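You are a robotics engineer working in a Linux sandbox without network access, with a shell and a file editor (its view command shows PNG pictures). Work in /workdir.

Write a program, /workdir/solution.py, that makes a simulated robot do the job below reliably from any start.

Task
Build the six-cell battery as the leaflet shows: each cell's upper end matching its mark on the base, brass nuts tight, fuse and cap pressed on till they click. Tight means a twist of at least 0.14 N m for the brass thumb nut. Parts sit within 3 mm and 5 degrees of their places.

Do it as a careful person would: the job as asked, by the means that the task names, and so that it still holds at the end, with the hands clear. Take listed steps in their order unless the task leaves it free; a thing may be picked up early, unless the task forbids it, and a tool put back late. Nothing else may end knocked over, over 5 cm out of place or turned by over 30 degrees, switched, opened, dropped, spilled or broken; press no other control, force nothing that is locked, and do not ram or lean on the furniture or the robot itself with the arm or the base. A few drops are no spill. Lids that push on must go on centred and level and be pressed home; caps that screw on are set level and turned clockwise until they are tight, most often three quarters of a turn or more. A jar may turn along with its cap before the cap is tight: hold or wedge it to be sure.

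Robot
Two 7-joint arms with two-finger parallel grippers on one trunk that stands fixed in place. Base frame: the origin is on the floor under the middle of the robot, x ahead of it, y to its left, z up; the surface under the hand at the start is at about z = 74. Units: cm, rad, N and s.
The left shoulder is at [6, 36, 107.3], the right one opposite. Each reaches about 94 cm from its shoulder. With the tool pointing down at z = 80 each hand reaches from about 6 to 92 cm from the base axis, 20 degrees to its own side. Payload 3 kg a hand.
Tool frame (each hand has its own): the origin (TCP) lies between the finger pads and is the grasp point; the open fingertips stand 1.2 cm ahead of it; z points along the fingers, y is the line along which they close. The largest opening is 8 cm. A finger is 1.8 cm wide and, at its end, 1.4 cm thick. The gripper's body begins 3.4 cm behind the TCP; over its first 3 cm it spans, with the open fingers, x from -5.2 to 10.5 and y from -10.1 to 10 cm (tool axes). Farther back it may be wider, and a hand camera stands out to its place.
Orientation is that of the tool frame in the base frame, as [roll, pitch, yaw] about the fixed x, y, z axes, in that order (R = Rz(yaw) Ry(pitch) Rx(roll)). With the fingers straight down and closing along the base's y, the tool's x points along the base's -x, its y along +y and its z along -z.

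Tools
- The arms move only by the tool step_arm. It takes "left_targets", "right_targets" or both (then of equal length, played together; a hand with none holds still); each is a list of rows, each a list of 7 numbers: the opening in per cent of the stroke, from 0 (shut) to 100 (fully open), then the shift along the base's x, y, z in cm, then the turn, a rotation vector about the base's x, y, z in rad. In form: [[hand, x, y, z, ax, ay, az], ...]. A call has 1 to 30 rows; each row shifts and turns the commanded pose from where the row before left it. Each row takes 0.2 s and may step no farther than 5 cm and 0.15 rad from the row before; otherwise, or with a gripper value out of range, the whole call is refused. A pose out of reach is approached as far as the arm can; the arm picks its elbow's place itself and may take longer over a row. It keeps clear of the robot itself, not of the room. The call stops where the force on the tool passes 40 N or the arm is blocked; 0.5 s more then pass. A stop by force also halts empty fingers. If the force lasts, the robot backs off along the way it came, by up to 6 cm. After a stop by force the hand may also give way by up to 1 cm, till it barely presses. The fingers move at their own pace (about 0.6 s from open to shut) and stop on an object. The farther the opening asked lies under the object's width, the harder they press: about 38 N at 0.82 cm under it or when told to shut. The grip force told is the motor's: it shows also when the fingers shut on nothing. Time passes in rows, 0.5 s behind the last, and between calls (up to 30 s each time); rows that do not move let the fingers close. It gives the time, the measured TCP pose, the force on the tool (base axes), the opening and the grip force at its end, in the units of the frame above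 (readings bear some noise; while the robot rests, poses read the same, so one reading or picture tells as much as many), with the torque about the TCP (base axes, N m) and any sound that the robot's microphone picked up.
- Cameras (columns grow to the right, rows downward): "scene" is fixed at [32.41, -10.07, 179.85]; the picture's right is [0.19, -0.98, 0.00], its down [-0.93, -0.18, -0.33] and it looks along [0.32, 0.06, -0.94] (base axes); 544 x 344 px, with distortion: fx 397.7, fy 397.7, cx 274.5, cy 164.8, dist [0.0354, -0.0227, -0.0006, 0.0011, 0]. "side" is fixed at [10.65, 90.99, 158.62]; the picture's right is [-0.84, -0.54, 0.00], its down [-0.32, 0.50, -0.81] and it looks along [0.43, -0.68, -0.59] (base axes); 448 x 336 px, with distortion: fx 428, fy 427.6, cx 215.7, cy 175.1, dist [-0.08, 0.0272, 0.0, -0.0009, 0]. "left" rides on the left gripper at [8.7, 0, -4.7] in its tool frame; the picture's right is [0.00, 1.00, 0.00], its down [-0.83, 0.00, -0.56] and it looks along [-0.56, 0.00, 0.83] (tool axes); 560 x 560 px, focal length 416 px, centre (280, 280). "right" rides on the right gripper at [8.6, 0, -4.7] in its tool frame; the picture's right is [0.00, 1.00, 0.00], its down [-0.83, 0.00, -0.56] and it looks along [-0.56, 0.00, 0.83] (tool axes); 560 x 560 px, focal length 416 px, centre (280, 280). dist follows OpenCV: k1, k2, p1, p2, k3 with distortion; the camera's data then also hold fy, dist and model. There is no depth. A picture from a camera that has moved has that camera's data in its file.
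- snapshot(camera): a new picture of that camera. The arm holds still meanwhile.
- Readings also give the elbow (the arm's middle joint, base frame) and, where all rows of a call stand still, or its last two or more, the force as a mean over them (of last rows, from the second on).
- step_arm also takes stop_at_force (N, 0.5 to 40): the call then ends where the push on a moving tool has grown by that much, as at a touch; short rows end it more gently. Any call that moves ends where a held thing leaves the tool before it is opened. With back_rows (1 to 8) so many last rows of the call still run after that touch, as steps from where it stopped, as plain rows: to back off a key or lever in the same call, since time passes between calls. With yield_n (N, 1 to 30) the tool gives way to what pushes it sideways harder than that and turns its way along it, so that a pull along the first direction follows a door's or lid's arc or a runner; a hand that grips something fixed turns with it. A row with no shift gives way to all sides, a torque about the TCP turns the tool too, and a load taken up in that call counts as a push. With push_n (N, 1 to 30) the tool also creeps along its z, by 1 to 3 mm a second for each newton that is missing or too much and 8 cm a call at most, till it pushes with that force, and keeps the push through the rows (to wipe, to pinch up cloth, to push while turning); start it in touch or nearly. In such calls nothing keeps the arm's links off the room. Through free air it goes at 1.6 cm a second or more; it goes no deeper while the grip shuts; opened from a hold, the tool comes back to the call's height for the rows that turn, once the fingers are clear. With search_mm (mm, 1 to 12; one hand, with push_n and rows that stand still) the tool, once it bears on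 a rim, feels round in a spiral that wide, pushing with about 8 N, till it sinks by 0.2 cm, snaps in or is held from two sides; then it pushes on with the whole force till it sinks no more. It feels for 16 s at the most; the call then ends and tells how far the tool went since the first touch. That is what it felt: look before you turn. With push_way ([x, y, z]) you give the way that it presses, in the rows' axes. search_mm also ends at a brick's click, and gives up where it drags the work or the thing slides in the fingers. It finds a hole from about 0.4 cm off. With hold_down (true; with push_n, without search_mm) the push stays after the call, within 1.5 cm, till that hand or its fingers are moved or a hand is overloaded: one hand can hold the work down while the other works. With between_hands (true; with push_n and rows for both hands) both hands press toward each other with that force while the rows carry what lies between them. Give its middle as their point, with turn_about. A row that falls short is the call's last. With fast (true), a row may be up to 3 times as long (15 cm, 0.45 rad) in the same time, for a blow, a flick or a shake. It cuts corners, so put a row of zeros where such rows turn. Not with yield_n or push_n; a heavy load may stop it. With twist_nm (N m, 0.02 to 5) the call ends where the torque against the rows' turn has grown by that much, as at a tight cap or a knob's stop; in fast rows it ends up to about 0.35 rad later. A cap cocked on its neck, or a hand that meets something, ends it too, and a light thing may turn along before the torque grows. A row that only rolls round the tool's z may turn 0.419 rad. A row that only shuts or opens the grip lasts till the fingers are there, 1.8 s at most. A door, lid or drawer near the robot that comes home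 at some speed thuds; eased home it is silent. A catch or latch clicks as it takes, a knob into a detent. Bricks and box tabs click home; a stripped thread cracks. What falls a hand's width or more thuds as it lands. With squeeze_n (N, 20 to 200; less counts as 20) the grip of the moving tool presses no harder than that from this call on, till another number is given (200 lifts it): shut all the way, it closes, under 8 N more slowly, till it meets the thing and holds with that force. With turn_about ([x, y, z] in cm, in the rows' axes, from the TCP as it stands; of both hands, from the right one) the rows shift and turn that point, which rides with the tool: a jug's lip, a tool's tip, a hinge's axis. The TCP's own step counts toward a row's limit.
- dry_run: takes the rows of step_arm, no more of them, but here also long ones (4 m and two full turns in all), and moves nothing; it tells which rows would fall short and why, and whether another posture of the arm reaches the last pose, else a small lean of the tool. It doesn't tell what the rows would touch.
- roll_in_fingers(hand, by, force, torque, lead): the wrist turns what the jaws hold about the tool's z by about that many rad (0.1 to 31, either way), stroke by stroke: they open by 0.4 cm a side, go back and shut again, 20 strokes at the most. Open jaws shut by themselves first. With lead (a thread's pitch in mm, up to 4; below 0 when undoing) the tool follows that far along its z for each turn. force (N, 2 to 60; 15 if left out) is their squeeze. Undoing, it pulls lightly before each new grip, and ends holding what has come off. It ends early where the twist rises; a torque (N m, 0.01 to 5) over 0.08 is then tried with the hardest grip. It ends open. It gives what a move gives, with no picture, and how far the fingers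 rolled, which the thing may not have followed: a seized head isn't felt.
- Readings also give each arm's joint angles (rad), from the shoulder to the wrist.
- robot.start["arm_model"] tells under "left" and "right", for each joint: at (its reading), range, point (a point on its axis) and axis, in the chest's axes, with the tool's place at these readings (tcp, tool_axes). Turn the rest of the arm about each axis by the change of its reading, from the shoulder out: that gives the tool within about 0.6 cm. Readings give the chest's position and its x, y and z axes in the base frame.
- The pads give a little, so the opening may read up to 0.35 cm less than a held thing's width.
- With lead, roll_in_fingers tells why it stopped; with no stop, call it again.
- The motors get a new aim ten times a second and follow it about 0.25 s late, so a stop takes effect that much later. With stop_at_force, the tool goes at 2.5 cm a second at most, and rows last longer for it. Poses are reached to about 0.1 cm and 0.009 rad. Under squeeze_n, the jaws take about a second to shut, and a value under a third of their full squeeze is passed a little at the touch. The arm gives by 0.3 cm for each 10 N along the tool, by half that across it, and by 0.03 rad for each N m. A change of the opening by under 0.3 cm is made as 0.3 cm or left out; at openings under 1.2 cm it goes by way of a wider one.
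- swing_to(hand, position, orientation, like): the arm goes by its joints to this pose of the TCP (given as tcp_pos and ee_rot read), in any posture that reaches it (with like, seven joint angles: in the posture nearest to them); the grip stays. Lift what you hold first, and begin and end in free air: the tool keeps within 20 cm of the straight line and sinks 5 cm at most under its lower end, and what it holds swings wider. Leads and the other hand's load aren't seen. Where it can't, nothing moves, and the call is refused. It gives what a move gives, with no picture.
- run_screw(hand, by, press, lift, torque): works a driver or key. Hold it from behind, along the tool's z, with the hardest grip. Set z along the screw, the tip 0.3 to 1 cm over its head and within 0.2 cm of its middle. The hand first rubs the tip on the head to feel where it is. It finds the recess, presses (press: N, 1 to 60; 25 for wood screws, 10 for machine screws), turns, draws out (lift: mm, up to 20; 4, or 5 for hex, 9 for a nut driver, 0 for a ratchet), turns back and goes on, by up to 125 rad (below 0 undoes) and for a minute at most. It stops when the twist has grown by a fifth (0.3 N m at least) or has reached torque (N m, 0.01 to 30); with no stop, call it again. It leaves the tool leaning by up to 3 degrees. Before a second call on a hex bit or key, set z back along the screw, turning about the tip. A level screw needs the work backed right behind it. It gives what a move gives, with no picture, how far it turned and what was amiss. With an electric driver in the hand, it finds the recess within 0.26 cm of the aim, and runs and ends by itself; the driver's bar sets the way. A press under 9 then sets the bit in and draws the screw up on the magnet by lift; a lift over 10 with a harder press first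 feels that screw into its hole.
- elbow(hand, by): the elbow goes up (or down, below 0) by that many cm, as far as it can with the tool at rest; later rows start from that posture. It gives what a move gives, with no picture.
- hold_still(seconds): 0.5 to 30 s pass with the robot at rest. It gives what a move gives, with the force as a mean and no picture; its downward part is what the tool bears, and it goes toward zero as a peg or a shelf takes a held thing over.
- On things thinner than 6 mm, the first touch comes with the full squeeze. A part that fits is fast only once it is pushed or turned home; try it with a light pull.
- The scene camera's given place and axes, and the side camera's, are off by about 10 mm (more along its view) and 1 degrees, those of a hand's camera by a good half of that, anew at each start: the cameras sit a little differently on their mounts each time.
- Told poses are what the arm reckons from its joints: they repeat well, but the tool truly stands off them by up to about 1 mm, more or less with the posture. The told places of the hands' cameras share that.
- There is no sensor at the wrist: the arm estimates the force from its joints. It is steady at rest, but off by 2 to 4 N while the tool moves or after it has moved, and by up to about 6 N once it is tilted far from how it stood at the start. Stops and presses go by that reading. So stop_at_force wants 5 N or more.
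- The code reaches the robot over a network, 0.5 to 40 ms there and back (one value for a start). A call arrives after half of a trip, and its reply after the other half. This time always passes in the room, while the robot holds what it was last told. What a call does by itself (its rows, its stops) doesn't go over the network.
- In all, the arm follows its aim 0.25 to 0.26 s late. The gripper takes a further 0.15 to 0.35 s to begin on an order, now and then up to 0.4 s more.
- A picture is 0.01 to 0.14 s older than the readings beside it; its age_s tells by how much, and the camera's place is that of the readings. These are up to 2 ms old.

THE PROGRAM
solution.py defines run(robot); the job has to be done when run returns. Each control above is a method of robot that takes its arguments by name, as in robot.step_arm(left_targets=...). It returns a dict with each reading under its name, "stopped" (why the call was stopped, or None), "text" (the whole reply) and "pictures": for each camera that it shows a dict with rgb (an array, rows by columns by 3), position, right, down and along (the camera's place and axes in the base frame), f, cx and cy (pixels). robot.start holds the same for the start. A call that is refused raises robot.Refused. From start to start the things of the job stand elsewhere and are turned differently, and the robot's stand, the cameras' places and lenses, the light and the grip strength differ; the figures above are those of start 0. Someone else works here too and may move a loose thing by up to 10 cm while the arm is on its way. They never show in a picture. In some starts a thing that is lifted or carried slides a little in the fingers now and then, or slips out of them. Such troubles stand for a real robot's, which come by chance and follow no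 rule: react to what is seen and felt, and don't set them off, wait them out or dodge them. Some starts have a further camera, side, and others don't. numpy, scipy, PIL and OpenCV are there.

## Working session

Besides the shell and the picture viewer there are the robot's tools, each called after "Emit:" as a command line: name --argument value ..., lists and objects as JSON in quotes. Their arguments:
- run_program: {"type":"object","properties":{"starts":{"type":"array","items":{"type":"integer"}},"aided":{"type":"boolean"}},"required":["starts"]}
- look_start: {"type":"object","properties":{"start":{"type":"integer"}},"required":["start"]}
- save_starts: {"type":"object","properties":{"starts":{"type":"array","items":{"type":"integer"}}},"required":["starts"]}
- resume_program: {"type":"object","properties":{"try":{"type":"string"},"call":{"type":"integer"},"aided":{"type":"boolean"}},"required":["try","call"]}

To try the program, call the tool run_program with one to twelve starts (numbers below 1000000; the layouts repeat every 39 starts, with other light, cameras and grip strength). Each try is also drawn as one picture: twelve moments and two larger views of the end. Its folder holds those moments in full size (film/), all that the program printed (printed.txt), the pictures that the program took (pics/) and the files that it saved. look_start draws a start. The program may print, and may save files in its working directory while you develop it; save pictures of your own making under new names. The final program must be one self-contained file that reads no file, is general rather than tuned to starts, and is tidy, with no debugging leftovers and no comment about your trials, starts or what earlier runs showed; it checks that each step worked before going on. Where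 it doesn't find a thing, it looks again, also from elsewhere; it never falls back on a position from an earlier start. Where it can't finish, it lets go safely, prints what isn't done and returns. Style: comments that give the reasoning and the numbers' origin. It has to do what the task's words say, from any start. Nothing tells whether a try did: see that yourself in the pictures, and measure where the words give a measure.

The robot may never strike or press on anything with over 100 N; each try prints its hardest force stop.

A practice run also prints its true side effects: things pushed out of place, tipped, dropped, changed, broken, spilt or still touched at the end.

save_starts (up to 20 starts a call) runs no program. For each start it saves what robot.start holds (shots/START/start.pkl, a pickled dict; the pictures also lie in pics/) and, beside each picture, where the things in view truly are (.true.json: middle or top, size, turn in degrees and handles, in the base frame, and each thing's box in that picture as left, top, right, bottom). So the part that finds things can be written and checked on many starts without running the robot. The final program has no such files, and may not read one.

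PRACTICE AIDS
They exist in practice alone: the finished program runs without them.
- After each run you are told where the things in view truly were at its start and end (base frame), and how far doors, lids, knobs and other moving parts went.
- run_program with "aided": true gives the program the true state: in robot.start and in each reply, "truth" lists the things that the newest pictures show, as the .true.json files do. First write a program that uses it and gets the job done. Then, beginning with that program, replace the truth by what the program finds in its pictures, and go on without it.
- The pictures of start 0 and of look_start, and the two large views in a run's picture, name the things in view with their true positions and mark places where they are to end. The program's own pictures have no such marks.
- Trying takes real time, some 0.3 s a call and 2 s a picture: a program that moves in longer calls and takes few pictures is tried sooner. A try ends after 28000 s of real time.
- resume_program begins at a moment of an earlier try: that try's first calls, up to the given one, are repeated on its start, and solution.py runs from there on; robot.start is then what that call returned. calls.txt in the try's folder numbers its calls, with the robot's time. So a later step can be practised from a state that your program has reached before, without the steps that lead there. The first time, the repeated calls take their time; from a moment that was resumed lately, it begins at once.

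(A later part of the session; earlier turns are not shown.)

```bash
cd /workdir && cat src/d_find.py src/e_room.py
```

```text
# ---------------------------------------------------------------------------
# Finding the parts
# ---------------------------------------------------------------------------

# Maps of the bench: rows run along x, columns along y.
MAP_CORNER, MAP_STEP, MAP_SIZE = np.array([24.0, -63.0]), 0.3, (290, 440)
MAP_XY = MAP_CORNER + MAP_STEP * np.moveaxis(np.indices(MAP_SIZE), 0, -1)
# Parts lie on the table, on 0.6 cm boards, or (strips) on the tray's 1.4 cm rails.
SHELVES = (0, 0.6, 1.4)


def on_plane(view, image, corner, down, rows):
    """A view's image as it would lie on a plane: rows along down, columns along y."""
    camera = np.array([[view.f, 0, view.centre[0]], [0, view.f, view.centre[1]], [0, 0, 1]])
    plane = np.column_stack([MAP_STEP * EY, MAP_STEP * down, corner - view.pose[:3, 3]])
    return cv2.warpPerspective(image, camera @ view.pose[:3, :3].T @ plane, (MAP_SIZE[1], rows),
                               flags=cv2.INTER_LINEAR | cv2.WARP_INVERSE_MAP)


def past_hand(view):
    """An image that is 1 where the view looks past the fingers and what they hold."""
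    pixels = np.stack(np.meshgrid(*[np.linspace(3, n - 4, 70) for n in view.size]), -1)
    free = view.sees(view.pose[:3, 3] + 30 * view.ray(pixels)).astype(np.float32)
    return cv2.resize(cv2.erode(free, np.ones((3, 3))), tuple(view.size))


def paint_maps(views, paint, heights):
    """For each height over the table, the share of the views that see the paint at each place."""
    sums = np.zeros((len(heights), *MAP_SIZE, 2), np.float32)
    for view in views:
        free = past_hand(view)
        image = np.dstack([likeness(view.rgb / view.camera.white, paint) * free, free])
        sums += [on_plane(view, image, np.r_[MAP_CORNER, TABLE + height], EX, MAP_SIZE[0]) for height in heights]
    return sums[..., 0] / np.maximum(sums[..., 1], 2)


def proposals(kind, views, count, lie=np.eye(4)):
    """The poses, likeliest first, where the part's sign fills its patch and ends round it."""
    sign = 0 if toppled(lie) else kind.sign
    points = apply(lie, kind.faces[sign][:, :3])
    length, width, height = np.ptp(points, axis=0)
    shelves = SHELVES[:3 if kind.long else 2]
    # The sides show the same paint, so the patch is fullest a little under the top.
    images = paint_maps(views, kind.shape[sign].paint, np.add(shelves, points[:, 2].max() - 0.3 * height))
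    half = int(length / 2 / MAP_STEP) + 5
    x, y = np.mgrid[-half:half + 1, -half:half + 1] * MAP_STEP
    best, found = np.zeros(MAP_SIZE, np.float32), np.zeros((*MAP_SIZE, 2))
    for yaw in np.arange(0, np.pi, 1.3 / length) if kind.alike or toppled(lie) else [0]:
        along, across = x * np.cos(yaw) + y * np.sin(yaw), y * np.cos(yaw) - x * np.sin(yaw)
        outside = np.maximum(np.abs(along) - length / 2, np.abs(across) - width / 2)
        patch, ring = outside < 0, (outside > 0.4) & (outside < 1.2)
        kernel = patch / patch.sum() - ring / ring.sum()
        if kind is GREY:
            # Furniture may be the same grey, but has no row of holes.
            holes = np.hypot(along[..., None] - CELL_X, across[..., None]).min(-1) < 0.7
            kernel += 0.7 * (patch / patch.sum() - holes / holes.sum())
        for shelf, image in zip(shelves, images):
            score = cv2.filter2D(image, -1, kernel)
            found[score > best] = shelf, yaw
            best = np.maximum(best, score)
    floor = max(0.08, 0.3 * best.max())
    while count and best.max() > floor:
        peak = np.unravel_index(best.argmax(), MAP_SIZE)
        shelf, yaw = found[peak]
        yield level((*MAP_XY[peak], TABLE + shelf), yaw) @ pose(-apply(lie, kind.middle) * (1, 1, 0)) @ lie, best[peak]
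        cv2.circle(best, (int(peak[1]), int(peak[0])), int((1.3 + length / 4) / MAP_STEP), 0, -1)
        count -= 1


def painted_share(kind, views, where, hidden_by=()):
    """How much of the part's surface shows its own paint, if the part is there."""
    shares = [np.zeros(1)]
    solids = [prism.solid(where, -0.04) for prism in kind.shape]
    for k, faces in enumerate(kind.faces):
        faces = faces[::len(kind.surface) // 400 + 1]
        points, normals = apply(where, faces[:, :3]), faces[:, 3:] @ where[:3, :3].T
        for view in views:
            seen = points[np.sum(unit(view.pose[:3, 3] - points) * normals, axis=1) > 0.3]
            seen = seen[view.sees(seen, [*solids[:k], *solids[k + 1:], *hidden_by])]
            if len(seen):
                shares.append(likeness(view.colours(view.project(seen)[None]), kind.shape[k].paint)[0])
    return float(np.concatenate(shares).mean())


# Scores of confirm: bare table gets under 0.15, a part that is plainly in view over 0.6.
PRESENT, PLAIN = 0.22, 0.6


def confirm(kind, views, guess, spread, reaches, hidden_by=(), frame=None, shape=None):
    """Fit a part that is known to be near the guess: its pose, and a score from 0 to 1.

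    From close by, glare may cover a whole face, so the paint only makes half of the score."""
    where, share = fit(shape or kind.shape, views, guess, spread, reaches, hidden_by, frame)
    return where, share * (1 + painted_share(kind, views, where, hidden_by)) / 2


def best_views(kind, views, where, hidden_by=(), count=5):
    """The views that show a part largest and whole."""
    points = apply(where, kind.surface[::len(kind.surface) // 30])
    merit = [view.sees(points, hidden_by).mean() ** 2 / distance(view.pose[:3, 3], where[:3, 3]) for view in views]
    return [views[k] for k in np.argsort(merit)[::-1][:count] if merit[k] > 0.2 * max(merit)]


def starting_poses(kind, guess):
    """Where to start a fit: flat, as guessed, a shelf higher or lower, turned, or leaning on some edge."""
    flat = kind.flat(guess)
    guesses = [guess] if tilt_of(kind.rest_frame(guess)) < 0.02 else [guess, flat][::1 if kind.long else -1]
    guesses += [shifted(flat, EZ * z) for z in (-0.6, 0.6) if kind.rest_frame(flat)[2, 3] + z > TABLE - 0.4]
    if kind in (LINK, BLACK, GREY, BOARD, COVER):
        guesses += [kind.turned(flat, EX * roll) for roll in (0.3, -0.3, 0.6, -0.6)]
    if kind in CELLS and toppled(guess):
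        guesses += [flat @ pose(EZ * z) for z in (-0.8, 0.8)]
    if kind in (CAP, FUSE) or kind is NUT and toppled(guess):
        guesses += [kind.turned(flat, EZ * yaw) for yaw in (0.8, -0.8, 1.6)]
    if kind in SMALL:
        guesses += [kind.turned(flat, turn(EZ * bearing) @ EX * 0.5) for bearing in np.arange(6) * np.pi / 3]
    return guesses


def match(kind, views, guess, reach, hidden_by=(), thorough=True):
    """The part's pose within reach cm of a guess, and a score from 0 to 1 for edges and paint.

    Edges that run side by side are easily taken for each other, so a flat part stays flat and a
    strip keeps its roll while the search is wide. A thorough search starts from several guesses."""
    views = best_views(kind, views, guess, hidden_by)
    best = guess, 0.0
    if not views:
        return best
    sideways = abs(guess[2, 2]) < 0.7
    spin = 0.3 if kind.alike or sideways else 0.001
    tip = 0.1 if kind in KIT and (kind not in CELLS or sideways) else 0.003
    for start in starting_poses(kind, guess)[:None if thorough else 1]:
        roll = 2 * tip if kind in SMALL and tilt_of(kind.rest_frame(start)) > 0.05 else 1e-4
        rough = fit(kind.shape, views, start, [reach] * 3 + [roll, 2 * tip if kind.long else roll, spin],
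                    reach * np.array([1, 0.6, 0.35]), hidden_by, kind.rest_frame(start))[0]
        for flip in (0, np.pi)[:1 + (kind.alike == 1 or sideways)]:
            where = kind.turned(rough, flip * EZ)
            where, share = fit(kind.shape, views, where, [0.2, 0.2, 0.2, tip, tip, spin], (0.15, 0.07), hidden_by,
                               kind.rest_frame(where))
            # Lying flat is by far the commonest, so a lean has to earn its place.
            lean = min(tilt_of(kind.rest_frame(where)) * (0.6 if kind in SMALL else 0.2), 0.15)
            score = share * painted_share(kind, views, where, hidden_by) * (1 - lean)
            if kind in (NUT, CAP):
                # Their hollow undersides add edges that have to be found, and are the proof of a lie.
                score *= 1 + 0.12 * np.mean([unit(where[:3, 3] - view.pose[:3, 3]) @ where[:3, 2] > 0.25 for view in views])
            best = max(best, (where, score), key=lambda result: result[1])
        if best[1] > 2 * kind.floor and not sideways:
            break
    return best


def likeliest_lie(kind, views, where, hidden_by):
    """The pose of a small part, which from afar looks much the same on any of its sides."""
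    frame = kind.rest_frame(kind.flat(where))
    frame[:2, 3] = apply(where, kind.middle)[:2]
    found = [match(kind, views, frame @ pose(-apply(lie, kind.middle) * (1, 1, 0)) @ lie, 0.4, hidden_by)
             for lie in kind.lies()]
    log('LIES', [(round(tilt_of(w) / DEG), round(s, 2)) for w, s in found])  #DBG

    def merit(where, score):
        # With its foot hidden, a wrong lie fits as well as the right one, but sunk into the table.
        sunk = distance(kind.over_table(where)[:3, 3], where[:3, 3])
        return score * (1 - 0.05 * toppled(where)) * (1 - np.clip(sunk - 0.1, 0, 0.5))

    return max(found, key=lambda result: merit(*result))[0]


def hiding(parts, place):
    """The solids of the tall parts that may stand between a camera and a place."""
    return [solid for part in parts
            if part.points[:, 2].max() > TABLE + 5 and 1.5 < distance(part.middle[:2], place[:2]) < 18
            for solid in part.solids()]


def search(kind, views, count, known, last_seen=(), lie=np.eye(4)):
    """Up to count parts of a kind that lie in that way and are not among the known ones."""
    if count < 1:
        return []
    guesses = []
    for guess, contrast in [*[(where, 1.0) for where in last_seen], *proposals(kind, views, count + 8, lie)]:
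        middle = apply(guess, kind.middle)
        if all(part.gap(middle) > 1.1 for part in known):
            hidden_by = hiding(known, middle)
            share = painted_share(kind, best_views(kind, views, guess, hidden_by), guess, hidden_by)
            if share > 0.15:
                guesses.append((share * contrast, guess, hidden_by))
    guesses = sorted(guesses, key=lambda guess: -guess[0])[:count + 2]
    found = []
    for thorough in (False, True)[bool(toppled(lie)):]:
        for k, (_, guess, hidden_by) in enumerate(guesses):
            clear = [j for j, (_, score) in enumerate(found) if score > 2 * kind.floor]
            if len(clear) < count and k not in clear:
                found[k:k + 1] = [match(kind, views, guess, 1.0 if kind.long else 0.5, hidden_by, thorough)]
    parts = []
    for where, score in sorted(found, key=lambda result: -result[1]):
        part = Part(kind, kind.over_table(where))
        part.score = score  #DBG
        if score > kind.floor and all(other.gap(part.middle) > 1.1 for other in parts):
            parts.append(part)
    return parts[:count]
# ---------------------------------------------------------------------------
# What else stands on the bench
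# ---------------------------------------------------------------------------

# The leaflets lean back by 30 degrees and reach some 26 cm over the table.
LEAFLET_WAY, LEAFLET_TOP = np.array([np.sin(30 * DEG), 0, np.cos(30 * DEG)]), 26
LEAFLET_FEET = np.arange(70, 110, 0.5)


def disc(radius):
    return cv2.getStructuringElement(cv2.MORPH_ELLIPSE, (2 * round(radius / MAP_STEP) + 1,) * 2)


def map_cells(points):
    cells = np.rint((points[..., :2] - MAP_CORNER) / MAP_STEP).astype(int)
    return np.clip(cells[..., 0], 0, MAP_SIZE[0] - 1), np.clip(cells[..., 1], 0, MAP_SIZE[1] - 1)


def agreement(views, corners, down, rows):
    """For each place on parallel planes: how many pairs of views agree on a pattern, and see it.

    The cameras stood mostly side by side, so it is the changes along y that tell depth."""
    totals = np.zeros((len(corners), rows, MAP_SIZE[1], 3), np.float32)
    own, counts = np.zeros((2, len(corners), rows, MAP_SIZE[1]), np.float32)
    for view in views:
        image = np.dstack([np.sqrt(cv2.GaussianBlur(view.rgb, (0, 0), 1.2) / view.camera.white), past_hand(view)])
        for k, corner in enumerate(corners):
            layer = on_plane(view, image, corner, down, rows)
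            seen = cv2.erode((layer[..., 3] > 0.99).astype(np.float32), np.ones((9, 9)))
            slope = cv2.Sobel(layer[..., :3], -1, 1, 0, scale=1 / 8)
            energy = np.einsum('ijk,ijk->ij', slope, slope)
            # The small term keeps the grain on plain surfaces from counting as a pattern.
            gain = seen / np.sqrt(cv2.blur(energy, (7, 7)) + 2e-4)
            totals[k] += slope * gain[..., None]
            own[k] += energy * gain ** 2
            counts[k] += seen
    pairs = np.einsum('hijk,hijk->hij', totals, totals) - own
    return np.array([cv2.blur(layer, (7, 7)) for layer in pairs]), counts * (counts - 1)


def leaflet_pairs(views):
    """The agreement in each upright band of the planes that the leaflets might stand in."""
    corners = [np.r_[x, MAP_CORNER[1], TABLE] + 2 * LEAFLET_WAY for x in LEAFLET_FEET]
    return np.array([cv2.blur(pairs.mean(1), (3, 1)) for pairs in agreement(views, corners, LEAFLET_WAY, 60)])


def leaflet_heights(pairs):
    """The leaflets' feet stand in one line; there is a gap only where it is seen to be blank."""
    columns, last = np.arange(MAP_SIZE[1]), len(LEAFLET_FEET) - 1
    lines = [np.clip(np.rint(k + skew * (columns / MAP_SIZE[1] - 0.5)), 0, last).astype(int)
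             for k in range(last + 1) for skew in range(-30, 31, 2)]
    line = max(lines, key=lambda line: np.sum(pairs[0, line, columns] / (pairs[1, line, columns] + 6)))
    agreeing, seeing = pairs[:, line, columns]
    # On print, 0.3 to 0.7 of the pairs agree. A gap has under 0.2 for 2.7 cm, and ends where the print begins.
    blank, faint = (agreeing < share * (seeing - 2) for share in (0.2, 0.42))
    gaps = ndimage.binary_propagation(ndimage.binary_erosion(blank, iterations=4), mask=faint)
    heights = (MAP_XY[..., 0] - LEAFLET_FEET[line]) * LEAFLET_WAY[2] / LEAFLET_WAY[0]
    # The window of 7 cells has narrowed the gaps.
    return np.clip(heights, 0, LEAFLET_TOP) * ~ndimage.binary_dilation(gaps, iterations=2)


class Room:
    """Maps of heights over the table without the kit: the leaflets, and the low clutter.

    The clutter's map is only good to a centimetre or so: it guides choices, but rules none out."""

    def __init__(self, views, parts, before=None):
        # The leaflets stay where they are, so each survey adds to what is known of them.
        self.pairs = leaflet_pairs(views) + (before.pairs if before else 0)
        self.leaflets = leaflet_heights(self.pairs)
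        heights = np.arange(0, 7, 0.4)
        corners = [np.r_[MAP_CORNER, TABLE + height] for height in heights]
        agreeing, seeing = agreement(views, corners, EX, MAP_SIZE[0])
        scores = agreeing / np.maximum(seeing, 6)
        clutter = np.where(scores.max(0) > 0.45, heights[scores.argmax(0)], 0).astype(np.float32)
        clutter = np.maximum(cv2.medianBlur(clutter, 5), 0.6 * (paint_maps(views, 'wood', [0.6])[0] > 0.5))
        bare = paint_maps(views, 'table', [0])[0] > 0.55
        for part in parts:
            under = np.full(MAP_SIZE, 99, np.float32)
            np.minimum.at(under, map_cells(part.points), part.points[:, 2] - TABLE)
            clutter = np.minimum(clutter, cv2.erode(under, disc(1.8)))
            if tilt_of(part.pose) < 2 * DEG and part.pose[2, 3] < TABLE + 0.3:
                bare |= cv2.erode(under, disc(1.2)) < 99
        self.clutter = clutter.astype(np.float32)
        # The floor may look like the table, which is 59 cm deep up to the leaflets' feet.
        depth = MAP_XY[self.leaflets > 0][:, 0].min() - MAP_XY[..., 0]
        bare &= (self.clutter < 0.5) & (depth > 0) & (depth < 54)
        self.bare = cv2.morphologyEx(bare.astype(np.uint8), cv2.MORPH_CLOSE, disc(0.6)) > 0


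class Relief:
    """Heights that the hand has to stay over, with a narrow and a wide margin to the sides."""

    def __init__(self, room, parts):
        heights = room.leaflets.astype(np.float32)
        for part in parts:
            points = part.points
            np.maximum.at(heights, map_cells(points), points[:, 2] - TABLE)
        self.narrow, self.wide = cv2.dilate(heights, disc(0.3)), cv2.dilate(heights, disc(1.2))
        self.clutter = room.clutter


def headroom(heights, points):
    """By how much the lowest of the points stays over a map of heights."""
    return float(np.min(points[:, 2] - TABLE - heights[map_cells(points)]))
```

```bash
cd /workdir && cat src/f_arm.py
```

```text
# ---------------------------------------------------------------------------
# The arms
# ---------------------------------------------------------------------------

DOWN = np.diag([-1.0, 1.0, -1.0])
STROKE = 8.0


def tool_axes(yaw, lean=(0, 0, 0)):
    """Fingers down and turned by yaw, then leant by a level rotation vector."""
    return turn(lean) @ turn(EZ * yaw) @ DOWN


def lean_toward(bearing, angle):
    """The lean that points the fingers by an angle toward a bearing."""
    return angle * np.array([np.sin(bearing), -np.cos(bearing), 0])


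def lean_of(tool):
    return np.pi - tilt_of(tool)


def yaw_and_lean(axes):
    lean = unit(np.array([axes[1, 2], -axes[0, 2], 0])) * lean_of(axes)
    return yaw_of(turn(-lean) @ axes @ DOWN), lean


def block_points(xs, ys, zs, spacing=1.0):
    """Points all over a box, given its limits along each axis."""
    grid = np.stack(np.meshgrid(*[np.linspace(*span, int(np.ptp(span) / spacing) + 2) for span in (xs, ys, zs)]), -1)
    inner = np.zeros(grid.shape[:3], bool)
    inner[1:-1, 1:-1, 1:-1] = True
    return grid[~inner]


# The hand in its tool frame, measured in pictures: body, the box on its back, camera, strut, wrist.
HAND = np.vstack([
    block_points((-2.2, 2.2), (-10, 10), (-9.5, -3.4), 1.3),
    block_points((-5.2, -2.2), (-1.6, 1.6), (-7.4, -3.7)),
    block_points((7.5, 9.6), (-1.2, 1.2), (-5.9, -4.1)),
    block_points((8.6, 10.6), (-1.2, 1.2), (-7.4, -5.9)),
    np.linspace((2.2, 0, -8.6), (8.1, 0, -6.2), 8),
    [(4.4 * np.cos(a), 4.4 * np.sin(a), z) for a in np.arange(16) * np.pi / 8 for z in (-10.3, -13, -16, -20)]])
BOWL = unit(block_points((-1, 1), (-1, 1), (-1, 0), 0.3))
# One finger, from its pad outward: 1.8 wide, and 1.4 thick at its tip, 2.6 at its root.
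TIP = 1.2
FINGER = np.vstack([block_points((-0.9, 0.9), (0, thick), (z, z), 0.35)
                    for z, thick in ((TIP, 1.4), (0, 1.7), (-1.7, 2.2), (-3.4, 2.6))])
FINGER = np.unique(FINGER, axis=0)


def finger_points(opening):
    points = FINGER + (0, opening / 2, 0)
    return np.vstack([points, points * (1, -1, 1)])


def finger_solids(tool, width):
    """A box round each finger, a little generous, for what the fingers hide."""
    return [Prism(None, 2.3, 3.0, -3.5, 1.25, 0, (0, side * (width / 2 + 1.45))).solid(tool) for side in (1, -1)]


class Trouble(Exception):
    """Something is not as expected; the bench has to be looked over again."""


class Failure(Exception):
    """The job can't be finished."""


class Rig:
    """The robot and its newest readings."""

    def __init__(self, robot):
        self.robot, self.readings, self.heard = robot, dict(robot.start), ''

    @property
    def clicked(self):
        """Whether a catch has been heard to snap shut, and not to pop open since."""
        return self.heard.rfind('snap') > self.heard.rfind('pop')

    def call(self, tool, **arguments):
        reply = getattr(self.robot, tool)(**arguments)
        self.readings.update(reply)
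        self.heard += reply['text']
        log('   ', '+' + tool, {k: (len(v) if 'targets' in k else v) for k, v in arguments.items() if k not in ('position', 'like', 'orientation')}, brief(reply, arguments))  #DBG
        return reply


class Arm:
    def __init__(self, rig, side):
        self.rig, self.side = rig, side
        self.sign = 1 if side == 'left' else -1
        self.shoulder = np.array([6, 36 * self.sign, 107.3])
        self.opening = STROKE
        self.camera = Camera()
        # The part in the hand, and its pose in the tool's frame.
        self.load, self.held = None, None
        self.home, self.other = pose((40, 50 * self.sign, 110), DOWN), None
        # Normal equations for compare; the small term settles what the poses so far leave open.
        self.bias, self.equations = np.zeros(3), 0.05 * np.eye(6, 7)
        self.compare(View(rig.readings['pictures'][side], self.camera))
        self.aim = self.pose

    def compare(self, view):
        """Learn from a picture how the camera's told place stands to the tool's reading.

        The reading has a steady bias of 0.5 mm or so, and the camera may be told a few mm off its
        usual seat. Only the latter turns with the tool, so least squares tell them apart."""
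        tool = shifted(self.pose, -self.bias)
        slopes = np.c_[np.eye(3), tool[:3, :3]]
        self.equations += slopes.T @ np.c_[slopes, view.told[:3, 3] - apply(tool, CAMERA[:3, 3])]
        self.bias, off = np.linalg.solve(self.equations[:, :6], self.equations[:, 6]).reshape(2, 3)
        self.camera.seat = shifted(CAMERA, off)

    def reading(self, name):
        return np.array(self.rig.readings[f'{self.side}_{name}'])

    @property
    def pose(self):
        return pose(self.reading('tcp_pos') + self.bias,
                    Rotation.from_euler('xyz', self.reading('ee_rot')).as_matrix())

    @property
    def width(self):
        return float(self.reading('width'))

    def bearing(self, place):
        return np.arctan2(*(place - self.shoulder)[1::-1])

    def wrist_turn(self, target):
        """How far the last joint stands from the middle of its range, near enough.

        That middle is 45 degrees inward of the line from the shoulder."""
        return wrap(yaw_and_lean(target[:3, :3])[0] - self.bearing(target[:3, 3]) + self.sign * 45 * DEG)

    def upright(self, place, wrist_turn):
        """The axes of fingers that point down at a place, with the last joint turned by so much."""
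        return tool_axes(self.bearing(place) - self.sign * 45 * DEG + wrist_turn)

    def wrist(self, tool):
        """The wrist's centre: 20.7 behind the TCP and 8.8 off the tool's axis, toward the shoulder."""
        along, outward = tool[:3, 2], unit((tool[:3, 3] - self.shoulder) * (1, 1, 0))
        return tool[:3, 3] - 20.7 * along - 8.8 * unit(outward - along * (outward @ along))

    def wrist_clear(self, relief, tool):
        """Whether the wrist, a ball of 8 cm radius, stays over things; it comes low when the tool leans far."""
        return headroom(np.maximum(relief.wide, relief.clutter), self.wrist(tool) + 8 * BOWL) > 0.5

    def reach_left(self, target):
        """By how much the wrist's centre stays within the arm's stretch, which is 71.9 by its model."""
        return 71.9 - distance(self.wrist(target), self.shoulder)

    def might_reach(self, target):
        # The last joint turns 164 degrees each way; 10 are kept for the rough reckoning.
        return self.reach_left(target) > 0.8 and abs(self.wrist_turn(target)) < 154 * DEG

    @property
    def parked(self):
        return distance(self.aim[:3, 3], self.home[:3, 3]) < 1

    def way_home(self):
        # 100 is over everything, even with a cell in the hand.
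        return [] if self.parked else [at_height(self.aim, max(self.aim[2, 3], 100)), self.home]

    def reaches(self, *targets):
        """Whether the robot's own dry run gets through these poses, once the other arm is parked."""
        def long_rows(arm, ends):
            return [tool for leg in zip([arm.aim, *ends], ends) for tool in arm.path(*leg)[::-6][::-1]]

        first, then = long_rows(self.other, self.other.way_home()), long_rows(self, targets)
        rows = {self.side + '_targets': self.rows([self.aim] * len(first) + then)}
        if first:
            rows[self.other.side + '_targets'] = self.other.rows(first + first[-1:] * len(then))
        try:
            return 'every row is in reach' in self.rig.robot.dry_run(**rows)['text']
        except self.rig.robot.Refused:
            return False

    def path(self, start, end, pace=4.5):
        """Poses from start to end, a row apart; the wrist turns through its range's middle."""
        (yaw, lean), (_, last_lean) = yaw_and_lean(start[:3, :3]), yaw_and_lean(end[:3, :3])
        swing = (self.wrist_turn(end) - self.wrist_turn(start)
                 + self.bearing(end[:3, 3]) - self.bearing(start[:3, 3]))
        shift = end[:3, 3] - start[:3, 3]
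        count = int(max(np.linalg.norm(shift) / pace, (abs(swing) + distance(lean, last_lean)) / 0.14)) + 1
        return [pose(start[:3, 3] + s * shift, tool_axes(yaw + s * swing, lean + s * (last_lean - lean)))
                for s in np.arange(1, count + 1) / count]

    def rows(self, poses):
        return [[100 * self.opening / STROKE, *map(float, b[:3, 3] - a[:3, 3]),
                 *map(float, rotvec_of(b[:3, :3] @ a[:3, :3].T))] for a, b in zip([self.aim, *poses], poses)]

    def follow(self, poses, **options):
        """Play poses row by row. True if the arm got to the last one."""
        for k in range(0, len(poses), 30):
            rows = self.rows(poses[k:k + 30])
            reply = self.rig.call('step_arm', **{self.side + '_targets': rows}, **options)
            self.aim = poses[k:k + 30][-1]
            # After a stop, or short of a far pose, the robot's own aim is where it stands.
            miss = difference(self.aim, self.pose)
            if reply['stopped'] or np.linalg.norm(miss[:3]) > 0.6 or np.linalg.norm(miss[3:]) > 0.06:
                self.aim = self.pose
            if self.load and self.width < 0.2:
                lost, self.load = self.load, None
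                raise Trouble(f'the {lost.kind.name} slipped out of the fingers')
            if reply['stopped']:
                return False
        return not poses or self.aim is poses[-1]

    def move(self, *targets, pace=4.5, **options):
        poses = [self.aim]
        for target in targets:
            poses += self.path(poses[-1], target, pace)
        return self.follow(poses[1:], **options)

    def swing(self, target):
        """Go to a pose high in the air, and arrive with the elbow on top.

        Row by row the elbow wanders, and near the shoulder that winds the first joints to their ends."""
        like = [-self.sign * self.bearing(target[:3, 3]), 0, 0, 2.2, 0, 1.1, self.sign * self.wrist_turn(target) - 0.79]
        try:
            self.rig.call('swing_to', hand=self.side, position=target[:3, 3].tolist(), like=list(map(float, like)),
                          orientation=Rotation.from_matrix(target[:3, :3]).as_euler('xyz').tolist())
            self.aim = self.pose
        except self.rig.robot.Refused:
            log('SWING REFUSED')  #DBG
            self.move(target)

    def park(self):
        if not self.parked:
            self.move(self.way_home()[0])
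            self.swing(self.home)

    def straighten(self):
        """Bring the elbow back on top; the third joint tells how far it has wandered."""
        if abs(self.reading('joint angles')[2]) > 0.8:
            self.rig.call('elbow', hand=self.side, by=30)
        if abs(self.reading('joint angles')[2]) > 1.2:
            self.move(at_height(self.aim, max(self.aim[2, 3], 100)))
            self.swing(self.home)

    def settle(self, target, points, within=0.035):
        """Go to the target so that points of the tool's frame are right from side to side.

        The arm ignores steps under 1 mm and lands with a scatter that its readings show,
        so it goes 4 mm up and back, aiming off by most of its last miss."""
        def miss():
            return np.linalg.norm((apply(self.pose, points) - apply(target, points))[:, :2], axis=1).max()

        if miss() > 0.3 or np.linalg.norm(difference(target, self.pose)[3:]) > 0.03:
            self.move(target, pace=2)
        for _ in range(6):
            if miss() < within:
                return
            aim = nudged(self.aim, -0.7 * difference(target, self.pose))
            self.move(shifted(aim, 0.4 * EZ) @ level((0, 0, 0), 0.012), aim)

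    def grip(self, opening, **options):
        self.opening = float(np.clip(opening, 0, STROKE))
        self.follow([self.aim], **options)
        return self.width

    def look(self, past_load=True):
        picture = self.rig.robot.snapshot(camera=self.side)['pictures'][self.side]
        view = View(picture, self.camera, finger_solids(self.pose, self.width))
        self.compare(view)
        if self.load and past_load:
            view.solids += Part(self.load.kind, view.tool @ self.held).solids()
        keep(self, picture)  #DBG
        return view
```

```bash
cd /workdir && cat src/g_plan.py
```

```text
# ---------------------------------------------------------------------------
# Planning: how to take a part, and how to hold the tool where it goes
# ---------------------------------------------------------------------------

# Ways to hold each kind: the point between the pads, the tool's yaw, the width there, the
# least height of the fingertips over the part's underside, and a cost.
def strip_holds(width, thickness):
    # Held 4 cm toward the camera, a strip has its near post under the camera's strut,
    # where the hand is highest, so it can be guided far down the posts.
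    return [((x * np.cos(yaw), 0, thickness / 2), yaw + np.pi, width, thickness / 2 - 0.2, 0.1 * abs(x - 4))
            for x in (4, 3, 5.5, 7, 8.2, 1.5, 0, -2, -4, -6.5, -8.2) for yaw in (0, np.pi)]


ALL_ROUND = np.arange(24) * 15 * DEG
HOLDS = {
    BASE: [((x, 0, 8.5), yaw, 0.5, 7.8, 0) for x in (-POST_X, POST_X) for yaw in (np.pi / 2, -np.pi / 2)],
    LINK: strip_holds(2.8, 0.6), BLACK: strip_holds(2.8, 1.2), GREY: strip_holds(2.8, 1.2),
    COVER: strip_holds(3.2, 1.0),
    # The board is too thin for its edges; it is held by its fuse block, or else by its socket.
    # By their ends, these can be taken even if the board has rolled over far.
    BOARD: [((x, 0, 1.0), k * np.pi / 2, widths[k % 2], 0.5, cost + (0.3 * (x * (1 - k) > 0), 2)[k % 2])
            for x, widths, cost in ((FUSE_X, (1.4, 3.6), 0), (SOCKET_X, (0.84, 1.6), 1.5)) for k in range(4)],
    # Held this high, a cell stands in its hole before the hand comes down to the posts.
    **{kind: [((0, 0, 6.1), yaw, 2.1, 5.2, 0) for yaw in ALL_ROUND] for kind in CELLS},
    NUT: [((0, 0, 0.75), yaw, 1.95, 0.18, 0) for yaw in ALL_ROUND],
    CAP: [((0, 0, 1.0), k * np.pi / 2, (1.35, 2.15)[k % 2], 0.5, (0.3, 0)[k % 2]) for k in range(4)],
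    FUSE: [*[((0, -0.35, 0.45), yaw, 2.85, 0.13, 0) for yaw in (np.pi / 2, -np.pi / 2)],
           *[((0, 0, 0.45), yaw, 3.2, 0.13, 0.5) for yaw in (0, np.pi)]],
}
# Leans about the line of closing. Over the table the camera comes down at 25 degrees one way,
# the box on the hand's back at 45 the other way.
PITCHES = np.array([0, 8, -8, 15, -15, 23, -23, 31, -31, 39, -39, 48, -48]) * DEG
# Turns (about the tool's x and z) off a square grip; the jaws bring the part round as they shut.
SKEWS = np.array([(0, 0), (9, 0), (-9, 0), (17, 0), (-17, 0), (26, 0), (-26, 0), (0, 22), (0, -22),
                  (12, 22), (12, -22), (-12, 22), (-12, -22)]) * DEG


def toppled_holds(kind, lie):
    """Holds for a toppled part, in its rest frame: across it, best at its top end, or from top to bottom.

    The latter may be off its middle, for what has rolled up against something."""
    length, width, height = np.ptp(apply(lie, kind.corners), axis=0)
    floor = max(height / 2 - 0.8, 0.1)
    places = ((2.5, 0), (0, 1), (-2.5, 1.2)) if kind in CELLS else ((0, 0),)
    return [*[((x, 0, height / 2), yaw, width, floor, cost) for x, cost in places for yaw in (0, np.pi)],
            *[((0, y, height / 2), yaw, length, floor, (kind in CELLS) + 2 * abs(y))
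              for y in (0, 0.4 * width, -0.4 * width) for yaw in (np.pi / 2, -np.pi / 2)]]


class Grasp:
    """One way to take a part: the tool's pose, and the part's pose in the shut jaws."""

    def __init__(self, part, hold, pitch, skew):
        point, yaw, self.width, floor, cost = hold
        self.part, self.square = part, not skew.any()
        lie = part.kind.lie(part.pose)
        # The lower corner of a fingertip, 0.9 from its middle, just keeps its height.
        ahead = TIP - (point[2] - floor - 0.9 * abs(np.sin(pitch))) / np.cos(pitch)
        centred = inverse(lie) @ pose(point, tool_axes(yaw, lean_toward(yaw, pitch)))
        self.opening = min(self.width + 1.2 + 1.5 * abs(skew[1]), STROKE)
        tool = part.pose @ centred @ pose(axes=turn((skew[0], 0, skew[1]))) @ pose((0, 0, -ahead))
        # A finger that dips beside the part has to stay over what the part rests on.
        rests_on = max(apply(part.pose, part.kind.corners)[:, 2].min(), TABLE - 0.1) + 0.05
        lowest = apply(tool, finger_points(self.opening))[:, 2].min()
        shallow = max(rests_on - lowest, 0) / max(-tool[2, 2], 0.3)
        self.tool = tool @ pose((0, 0, -shallow))
        self.held = inverse(centred @ pose((0, 0, -ahead - shallow)))
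        self.bite, self.tips = point[2] * 2 - floor - shallow, apply(self.tool, [(0, y, TIP) for y in (-2, 2)])
        self.cost = cost + 2 * lean_of(tool) + 4 * np.abs(skew).sum() + 2 * shallow
        if toppled(lie):
            # What counts more is the tool's lean after a quarter turn toward upright; 75 degrees is too much.
            self.cost += 6 * min(lean_of(centred) - tilt_of(lie) + np.pi / 2, 75 * DEG) - 1.5 * lean_of(tool) - 5


def grasps(part, skewed):
    """Square grasps, or skewed ones, that leave the pads at least 3 mm of the part."""
    kind = BASE if part.kind in BUILT else part.kind
    if kind in (BASE, *CELLS) and skewed:
        return []
    skews = SKEWS[1:None if kind in (CAP, FUSE) else 7] if skewed else SKEWS[:1]
    holds = toppled_holds(kind, kind.lie(part.pose)) if toppled(part.pose) else HOLDS[kind]
    found = [Grasp(part, hold, pitch, skew) for hold in holds for skew in skews
             for pitch in PITCHES[:1 if kind is BASE else None]]
    return [grasp for grasp in found if grasp.bite > 0.3]


def crowding(relief, tool, opening):
    """A cost for how near the hand comes to things; None if it would touch a known one."""
    hand, fingers = apply(tool, HAND), apply(tool, finger_points(opening))
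    if headroom(relief.narrow, hand) < 0.3 or headroom(relief.narrow, fingers) < -0.15:
        return None
    room = headroom(relief.wide, hand)
    return (0.5 * np.clip(1.2 - room, 0, 1) + 4 * (room < 0.3) + 0.3 * (headroom(relief.wide, fingers) < -0.15)
            + 1.5 * np.clip(0.5 - headroom(relief.clutter, hand), 0, 2.5)
            + 1.5 * np.clip(-0.2 - headroom(relief.clutter, fingers), 0, 1.5))


def strain(arm, tool):
    """A cost for how near a pose is to the ends of the arm's reach and of its wrist's turn."""
    cramped = max(33 - distance(tool[:2, 3], arm.shoulder[:2]), 0)
    return 0.1 * (max(4 - arm.reach_left(tool), 0) + cramped) + 0.15 * (arm.wrist_turn(tool) / np.pi * 2) ** 2


class Step:
    """A part's place on the battery; heights are its underside's, over the base's underside.

    It meets the battery at mouth, is on its way in once it is bite lower, and ends at seat.
    force is what that may take."""

    def __init__(self, kind, x, mouth, bite, seat, force):
        self.kind, self.x, self.mouth, self.bite, self.seat, self.force = kind, x, mouth, bite, seat, force
        self.upright = FUSE_UP if kind is FUSE else np.eye(4)
        shape = [Prism('purple', 2.85, 0.84, 0, 1.95, 0.05)] if kind is FUSE else kind.shape
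        self.shape = [prism.moved(x, seat) for prism in shape]

    def place(self, battery, z, spin=0.0):
        """The part's pose at a height. It stays level: a fitted lean is mostly the fit's error."""
        return level(apply(battery, (self.x, 0, z)), yaw_of(battery) + spin) @ self.upright

    def feet(self, where):
        """The points of the part's underside that have to be right: its holes, or its middle."""
        return apply(where @ inverse(self.upright), np.outer((-1, 1), EX) * (POST_X if self.kind.long else 0.3))

    def spins(self, arm, battery, held):
        """The turns about the upright at which the part may go on."""
        if self.kind in (BOARD, COVER):
            return [0.0]
        tool = self.place(battery, self.mouth) @ inverse(held)
        if self.kind is NUT:
            # As far anticlockwise as the wrist goes, ready for the first stroke.
            return [150 * DEG - arm.wrist_turn(tool)]
        # The fingers that hold a cell have to stand across the row.
        spin = yaw_of(battery) + np.pi / 2 - np.arctan2(tool[1, 1], tool[0, 1]) if self.kind in CELLS else 0.0
        return [spin, spin + np.pi]


# The leaflet's order. The base's marks read + - + - + - along x, and the board's socket and
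# the cover's small window go to the + end. Seats follow from the parts' thicknesses.
MARKS = (PLUS, MINUS) * 3
STEPS = [Step(LINK, 0, POST_TOP, 0.6, 1.0, 7), Step(BLACK, 0, POST_TOP, 0.6, 1.6, 7),
         *[Step(kind, x, 2.8, 0.6, 1.6, 12) for kind, x in zip(MARKS, CELL_X)],
         Step(GREY, 0, POST_TOP, 0.6, 7.6, 8), Step(BOARD, 0, POST_TOP, 0.6, 8.8, 7),
         Step(COVER, 0, POST_TOP, 0.6, 9.0, 7),
         *[Step(NUT, x, POST_TOP, 0.15, NUT_SEAT, 12) for x in (POST_X, -POST_X)],
         Step(FUSE, FUSE_X, 11.7, 0.6, 10.5, 14), Step(CAP, SOCKET_X, 10.8, 0.2, 10.1, 10)]
# The battery after so many steps.
BUILT = [BASE]
for next_step in STEPS:
    # From above, it is the cover that gives the battery away, once that is on.
    BUILT.append(Kind('base', BUILT[-1].shape + next_step.shape, 1, floor=0.25,
                      sign=len(BUILT[-1].shape) if next_step.kind is COVER else BUILT[-1].sign))


def puts(arm, held, step, battery, relief):
    """(cost, spin, height of release) for all clear ways to put a held part on, cheapest first."""
    found = []
    for spin in step.spins(arm, battery, held):
        tool = step.place(battery, step.seat, spin) @ inverse(held)
        # A nut is turned by the wrist, so it needs upright fingers; a fuse lay flat, so it can't have them.
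        if abs(tool[2, 1]) > 0.12 or lean_of(tool) > {NUT: 4, FUSE: 72}.get(step.kind, 25) * DEG:
            continue
        # Only with the camera on top are the fuse's blades and its slots both seen edge on.
        if step.kind is FUSE and tool[2, 0] < 0:
            continue
        # The two lowest strips may be let go early: the posts guide them the rest of the way.
        early = max(0.3 - headroom(relief.wide, apply(tool, HAND)), 0)
        ends = [tool, step.place(battery, step.mouth + 2, spin) @ inverse(held)]
        if early > (5 if step.kind in (LINK, BLACK) else 0):
            continue
        # The cap's catch begins 2.5 mm over its seat; a click from there would lock it that high.
        early += 0.25 * (step.kind is CAP)
        if all(map(arm.might_reach, ends)) and arm.wrist_clear(relief, tool):
            lean = 0 if step.kind is FUSE else lean_of(tool)
            found.append((0.4 * early + lean + strain(arm, tool), spin, step.seat + early))
    return sorted(found)


def restings(kind, held, opening):
    """(lie, tool pose in the rest frame) for the ways to set a held part down, most upright first.

    The tool leans about its line of closing as far as the table lets it. What is then less than
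    30 degrees short of a side falls onto that side; a tall cell has to stand straight."""
    found = {}
    for pitch in np.arange(-70, 71) * DEG:
        tool = pose(axes=tool_axes(0, lean_toward(0, pitch)))
        low = apply(tool, np.vstack([apply(held, kind.corners), finger_points(opening)]))[:, 2].min()
        tool = shifted(tool, -low * EZ)
        flat = kind.flat(tool @ held, 0)
        askew, rank = tilt_of(kind.rest_frame(tool @ held)), round(tilt_of(flat) / np.pi * 2)
        if apply(tool, HAND)[:, 2].min() > 0.4 and askew < (6 if kind in CELLS else 30) * DEG:
            option = askew + 0.01 * abs(pitch), kind.lie(flat), inverse(kind.rest_frame(flat)) @ tool
            found[rank] = min(found.get(rank, option), option, key=lambda option: option[0])
    return [found[rank][1:] for rank in sorted(found) if rank == 0 or not kind.long and rank == 1]


class Bench:
    """What is known to lie where, and the choices that follow from it."""

    # Setting a part down and taking it again is worth about this much in the costs above.
    DETOUR = 2.0

    def __init__(self, arms):
        self.arms, self.room, self.battery, self.loose = arms, None, None, []
        # The fingertips' places in grasps that came to nothing, and finds that a close look disproved.
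        self.blocked, self.decoys = [], []

    def setback(self, grasp, why):
        """Note a grasp that came to nothing, so that another is preferred next time. Gives the trouble."""
        self.blocked += list(grasp.tips)
        return Trouble(why)

    def relief(self, without=None):
        return Relief(self.room, [part for part in (self.battery, *self.loose) if part is not without])

    def hiding(self, part):
        return hiding([other for other in (self.battery, *self.loose) if other is not part], part.middle)

    def picks(self, part, relief, skewed):
        """(cost, arm, grasp) for all clear ways to take a part, cheapest first."""
        found = []
        for grasp in grasps(part, skewed):
            able = [arm for arm in self.arms if arm.might_reach(grasp.tool)]
            # The last 3 cm go along the fingers, so that stretch is checked at both ends.
            if able and crowding(relief, grasp.tool @ pose((0, 0, -3)), grasp.opening) is not None:
                cost = crowding(relief, grasp.tool, grasp.opening)
                if cost is not None:
                    cost += sum(np.exp(-np.linalg.norm(grasp.tips - place, axis=1).min() / 2) for place in self.blocked)
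                    sight = np.linspace(part.middle + EZ, apply(grasp.tool, CAMERA[:3, 3] - 5 * EZ), 20)
                    cost += 1.5 * (headroom(relief.narrow, sight) < 0)
                    found += [(grasp.cost + cost + strain(arm, grasp.tool), arm, grasp) for arm in able]
        return sorted(found, key=lambda pick: pick[0])

    def any_pick(self, part, relief):
        """The cheapest way to take a part that the robot's dry run allows, or None."""
        found = self.picks(part, relief, False)
        if not found or found[0][0] > 1.5:
            found = sorted(found + self.picks(part, relief, True), key=lambda pick: pick[0])
        return next((pick for pick in found[:12] if pick[1].reaches(pick[2].tool)), None)

    def direct_pick(self, part, step, without, tries=8):
        """The same, among the ways that let the part go straight on to its place."""
        relief, ways = self.relief(without), []
        for cost, arm, grasp in self.picks(part, relief, False):
            for more, spin, height in puts(arm, grasp.held, step, self.battery.pose, relief):
                goal = step.place(self.battery.pose, height, spin) @ inverse(grasp.held)
                ways.append((cost + more, arm, grasp, goal))
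        return next((way[:3] for way in sorted(ways, key=lambda way: way[0])[:tries]
                     if way[1].reaches(way[2].tool, shifted(way[3], 5 * EZ), way[3])), None)

    def next_pick(self, step, parts):
        """The best way to take one of the parts, or else to take something that is in its way."""
        options = [self.direct_pick(part, step, part) for part in parts if step]
        options = [option for option in options if option]
        if min([option[0] for option in options], default=9) > self.DETOUR:
            others = filter(None, [self.any_pick(part, self.relief(part)) for part in parts])
            options += [(cost + self.DETOUR, arm, grasp) for cost, arm, grasp in others]
        if min([option[0] for option in options], default=9) > 2 * self.DETOUR:
            options += [option for part in parts for option in self.clearing_picks(part)]
        return min(options, key=lambda option: option[0], default=None)

    def clearing_picks(self, part):
        """Ways to take a neighbour that keeps the hand from a part."""
        near = {other: Relief(self.room, [other]) for other in self.loose
                if other is not part and other.gap(part.middle) < 18}
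        fixed = Relief(self.room, [self.battery] * (part is not self.battery))
        ways = []
        for cost, _, grasp in [*self.picks(part, fixed, False)[:60], *self.picks(part, fixed, True)[:60]]:
            blockers = [other for other, relief in near.items() if crowding(relief, grasp.tool, grasp.opening) is None]
            if blockers:
                ways.append((cost + 1.5 * self.DETOUR * len(blockers), blockers))
        tried = []
        for cost, blockers in sorted(ways, key=lambda way: way[0]):
            for other in blockers:
                if other not in tried:
                    tried.append(other)
                    pick = self.any_pick(other, self.relief(other))
                    if pick:
                        return [(cost + pick[0], *pick[1:])]
        return []

    def best_drag(self, part):
        """(cost, arm, tool pose, shift) for drawing a part to where it can be taken, or None.

        The shut fingertips bear on its top, so the hand may stand at any turn, and needs no room beside it.
        They lean a little, as their edges grip better than their flat ends."""
        if part.kind in CELLS and not toppled(part.pose):
            return None
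        relief, points = self.relief(part), part.points
        touches = []
        for x, yaw, pitch in itertools.product((0, 5, -5)[:3 if part.kind.long else 1], ALL_ROUND, PITCHES[1:]):
            place = apply(part.pose, part.kind.middle + x * EX)
            place[2] = points[np.linalg.norm(points[:, :2] - place[:2], axis=1) < 1.2, 2].max()
            axes = tool_axes(yaw, lean_toward(yaw, pitch))
            tool = pose(place - axes @ (0.9 * np.sign(pitch), 0, TIP), axes)
            cost = crowding(relief, tool, 0)
            if cost is not None:
                touches += [(cost + abs(pitch) + 0.1 * abs(x) + strain(arm, tool), arm, tool)
                            for arm in self.arms if arm.might_reach(tool)]
        touches.sort(key=lambda touch: touch[0])
        ways = []
        for bearing, length in itertools.product(ALL_ROUND[::2], (3, 6, 10)):
            shift = length * np.array([np.cos(bearing), np.sin(bearing), 0])
            # Its first centimetre aside, the way has to be no higher than what the part lies on.
            swept = (points[::8] * (1, 1, 0) + np.linspace(shift / length, shift, length)[:, None]).reshape(-1, 3)
            swept[:, 2] = points[:, 2].min() + 0.3
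            if headroom(relief.narrow, swept) > 0:
                in_the_way = np.mean(relief.clutter[map_cells(swept)] > swept[:, 2] - TABLE)
                ways.append((0.1 * length + 10 * in_the_way, shift))
        best = np.inf,
        for cost, shift in sorted(ways, key=lambda way: way[0]):
            pick = cost < best[0] - 1 and self.picks(Part(part.kind, shifted(part.pose, shift)), relief, False)
            for more, arm, tool in touches[:40] if pick else ():
                end = shifted(tool, shift)
                if cost + pick[0][0] + more < best[0] and crowding(relief, end, 0) is not None and arm.reaches(tool, end):
                    best = cost + pick[0][0] + more, arm, tool, shift
        return best if best[0] < np.inf else None

    def best_put(self, arm, step):
        """(spin, height of release) for the part in the hand, or None if it can't go on as it is held."""
        for _, spin, height in puts(arm, arm.held, step, self.battery.pose, self.relief(arm.load)):
            goal = step.place(self.battery.pose, height, spin) @ inverse(arm.held)
            if arm.reaches(shifted(goal, 5 * EZ), goal):
                return spin, height
        return None

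    def best_spot(self, arm, part, lie, resting, opening, first_cost, judge):
        """(cost, tool pose) for setting a part down on the bare table, or None.

        first_cost rates a spot quickly; judge, which is slow, rates the part lying there."""
        relief = self.relief(part)
        taken = cv2.dilate(((relief.narrow > 0) | ~self.room.bare).astype(np.uint8), disc(1.5))
        footprint = apply(lie, part.kind.surface[::len(part.kind.surface) // 150])
        options = []
        for x, y in itertools.product(np.arange(40, 74, 2.0), np.arange(-30, 27, 2.0)):
            here = []
            for yaw in yaw_of(part.pose) + np.arange(12) * 30 * DEG:
                spot = level((x, y, TABLE), yaw)
                tool = spot @ resting
                if not taken[map_cells(apply(spot, footprint))].any() and arm.might_reach(tool):
                    cost = crowding(relief, tool, opening)
                    if cost is not None and arm.wrist_clear(relief, tool):
                        lying = Part(part.kind, spot @ lie)
                        here.append((cost + strain(arm, tool) + first_cost(lying), tool, lying))
            options += sorted(here, key=lambda option: option[0])[:None if part.kind.alike or toppled(lie) else 1]
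        best = np.inf, None
        for cost, tool, lying in sorted(options, key=lambda option: option[0])[:60]:
            # Good enough is good enough: each judgement takes a few dry runs.
            if cost + 1.0 > best[0]:
                break
            cost += judge(lying)
            if cost < best[0] and arm.reaches(shifted(tool, 8 * EZ), tool):
                best = cost, tool
        return None if best[1] is None else best

    def staging_spot(self, arm, step):
        """Where to set the part in the hand down: ready for this step, or else out of the way."""
        part = arm.load
        others = [cKDTree(other.points[::20, :2]) for other in (self.battery, *self.loose) if other is not part]
        finished = Relief(self.room, [Part(BUILT[-1], self.battery.pose), *[p for p in self.loose if p is not part]])
        wanted = step and part.kind is step.kind

        def first_cost(lying):
            # The hand is 20 cm wide, so parts within half of that hinder each other, tall ones most.
            gaps = np.array([tree.query(lying.middle[:2])[0] for tree in others])
            tall = part.kind in CELLS and not wanted
            return (0.02 * distance(lying.middle[:2], (56, 0)) + 0.15 * max(11 - gaps[0], 0)
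                    + (0.2 if tall else 0.02) * np.maximum(12 - gaps, 0).sum())

        def judge(lying):
            ready = wanted and not toppled(lying.pose)
            pick = self.direct_pick(lying, step, part, 2) if ready else self.any_pick(lying, finished)
            return pick[0] if pick else 20

        opening = min(arm.width + 1.2, STROKE)
        return next(filter(None, (self.best_spot(arm, part, *way, opening, first_cost, judge)
                                  for way in restings(part.kind, arm.held, opening))), None)

    def awkwardness(self, base):
        """A quick cost for building where a base stands: too far, too near, or hemming parts in."""
        posts = apply(base.pose, [(x, 0, 0) for x in (-POST_X, POST_X)])
        far = max(distance(post[:2], arm.shoulder[:2]) for post in posts for arm in self.arms)
        ring = (posts[:, None] + 13 * np.array([EX, -EX, EY, -EY])).reshape(-1, 3)
        gaps = [np.linalg.norm(np.maximum(np.abs(apply(inverse(base.pose), part.middle)[:2]) - (9, 0), 0))
                for part in self.loose]
        # Upright fingers reach 80 cm from a shoulder; 4 are kept in hand.
        return (0.6 * max(far - 76, 0) + 0.5 * max(38 - posts[:, 0].min(), 0)
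                + 0.5 * max(self.room.leaflets[map_cells(ring)].max() - 6, 0)
                + 0.3 * np.maximum(8 - np.array(gaps), 0).sum())

    def dead_ends(self, base):
        """A slow cost for what could not be done at all with the base standing there."""
        relief, fuse = Relief(self.room, [Part(BUILT[-1], base.pose)]), STEPS[-2]
        held = Grasp(Part(FUSE, pose(TABLE * EZ)), HOLDS[FUSE][0], 23 * DEG, np.zeros(2)).held
        fuse_fits = any(arm.reaches(fuse.place(base.pose, height, spin) @ inverse(held)) for arm in self.arms
                        for _, spin, height in puts(arm, held, fuse, base.pose, relief))
        relief = Relief(self.room, [base])
        stuck = [part for part in self.loose if base.gap(part.middle) < 12
                 and not any(self.picks(part, relief, skewed) for skewed in (False, True))]
        return 10 * (len(stuck) + (not fuse_fits))

    def better_site(self):
        """(arm, grasp, tool pose) for moving the base to a handier place, or None if it may stay."""
        base = self.battery
        staying = self.awkwardness(base) + self.dead_ends(base)
        if staying < 1.5 * self.DETOUR:
            return None

        def first_cost(other):
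            move = difference(base.pose, other.pose)
            return self.awkwardness(other) + 0.06 * np.linalg.norm(move[:2]) + 0.5 * abs(move[5])

        options = []
        for cost, arm, grasp in self.picks(base, self.relief(base), False)[:3]:
            spot = arm.reaches(grasp.tool) and self.best_spot(
                arm, base, np.eye(4), inverse(grasp.held), grasp.opening, first_cost, self.dead_ends)
            if spot and cost + spot[0] + 0.5 * self.DETOUR < staying:
                options.append((cost + spot[0], arm, grasp, spot[1]))
        return min(options, key=lambda option: option[0])[1:] if options else None

    def hemmed_in(self):
        """The loose parts that would be a good deal harder to take once the battery is built."""
        def cost(part, battery):
            return min([pick[0] for pick in self.picks(part, Relief(self.room, [battery]), False)], default=9)

        built = Part(BUILT[-1], self.battery.pose)
        return [part for part in self.loose if part.kind not in (LINK, BLACK) and self.battery.gap(part.middle) < 12
                and cost(part, built) > cost(part, self.battery) + (0.3 if part.kind is NUT else 1.2)]
```

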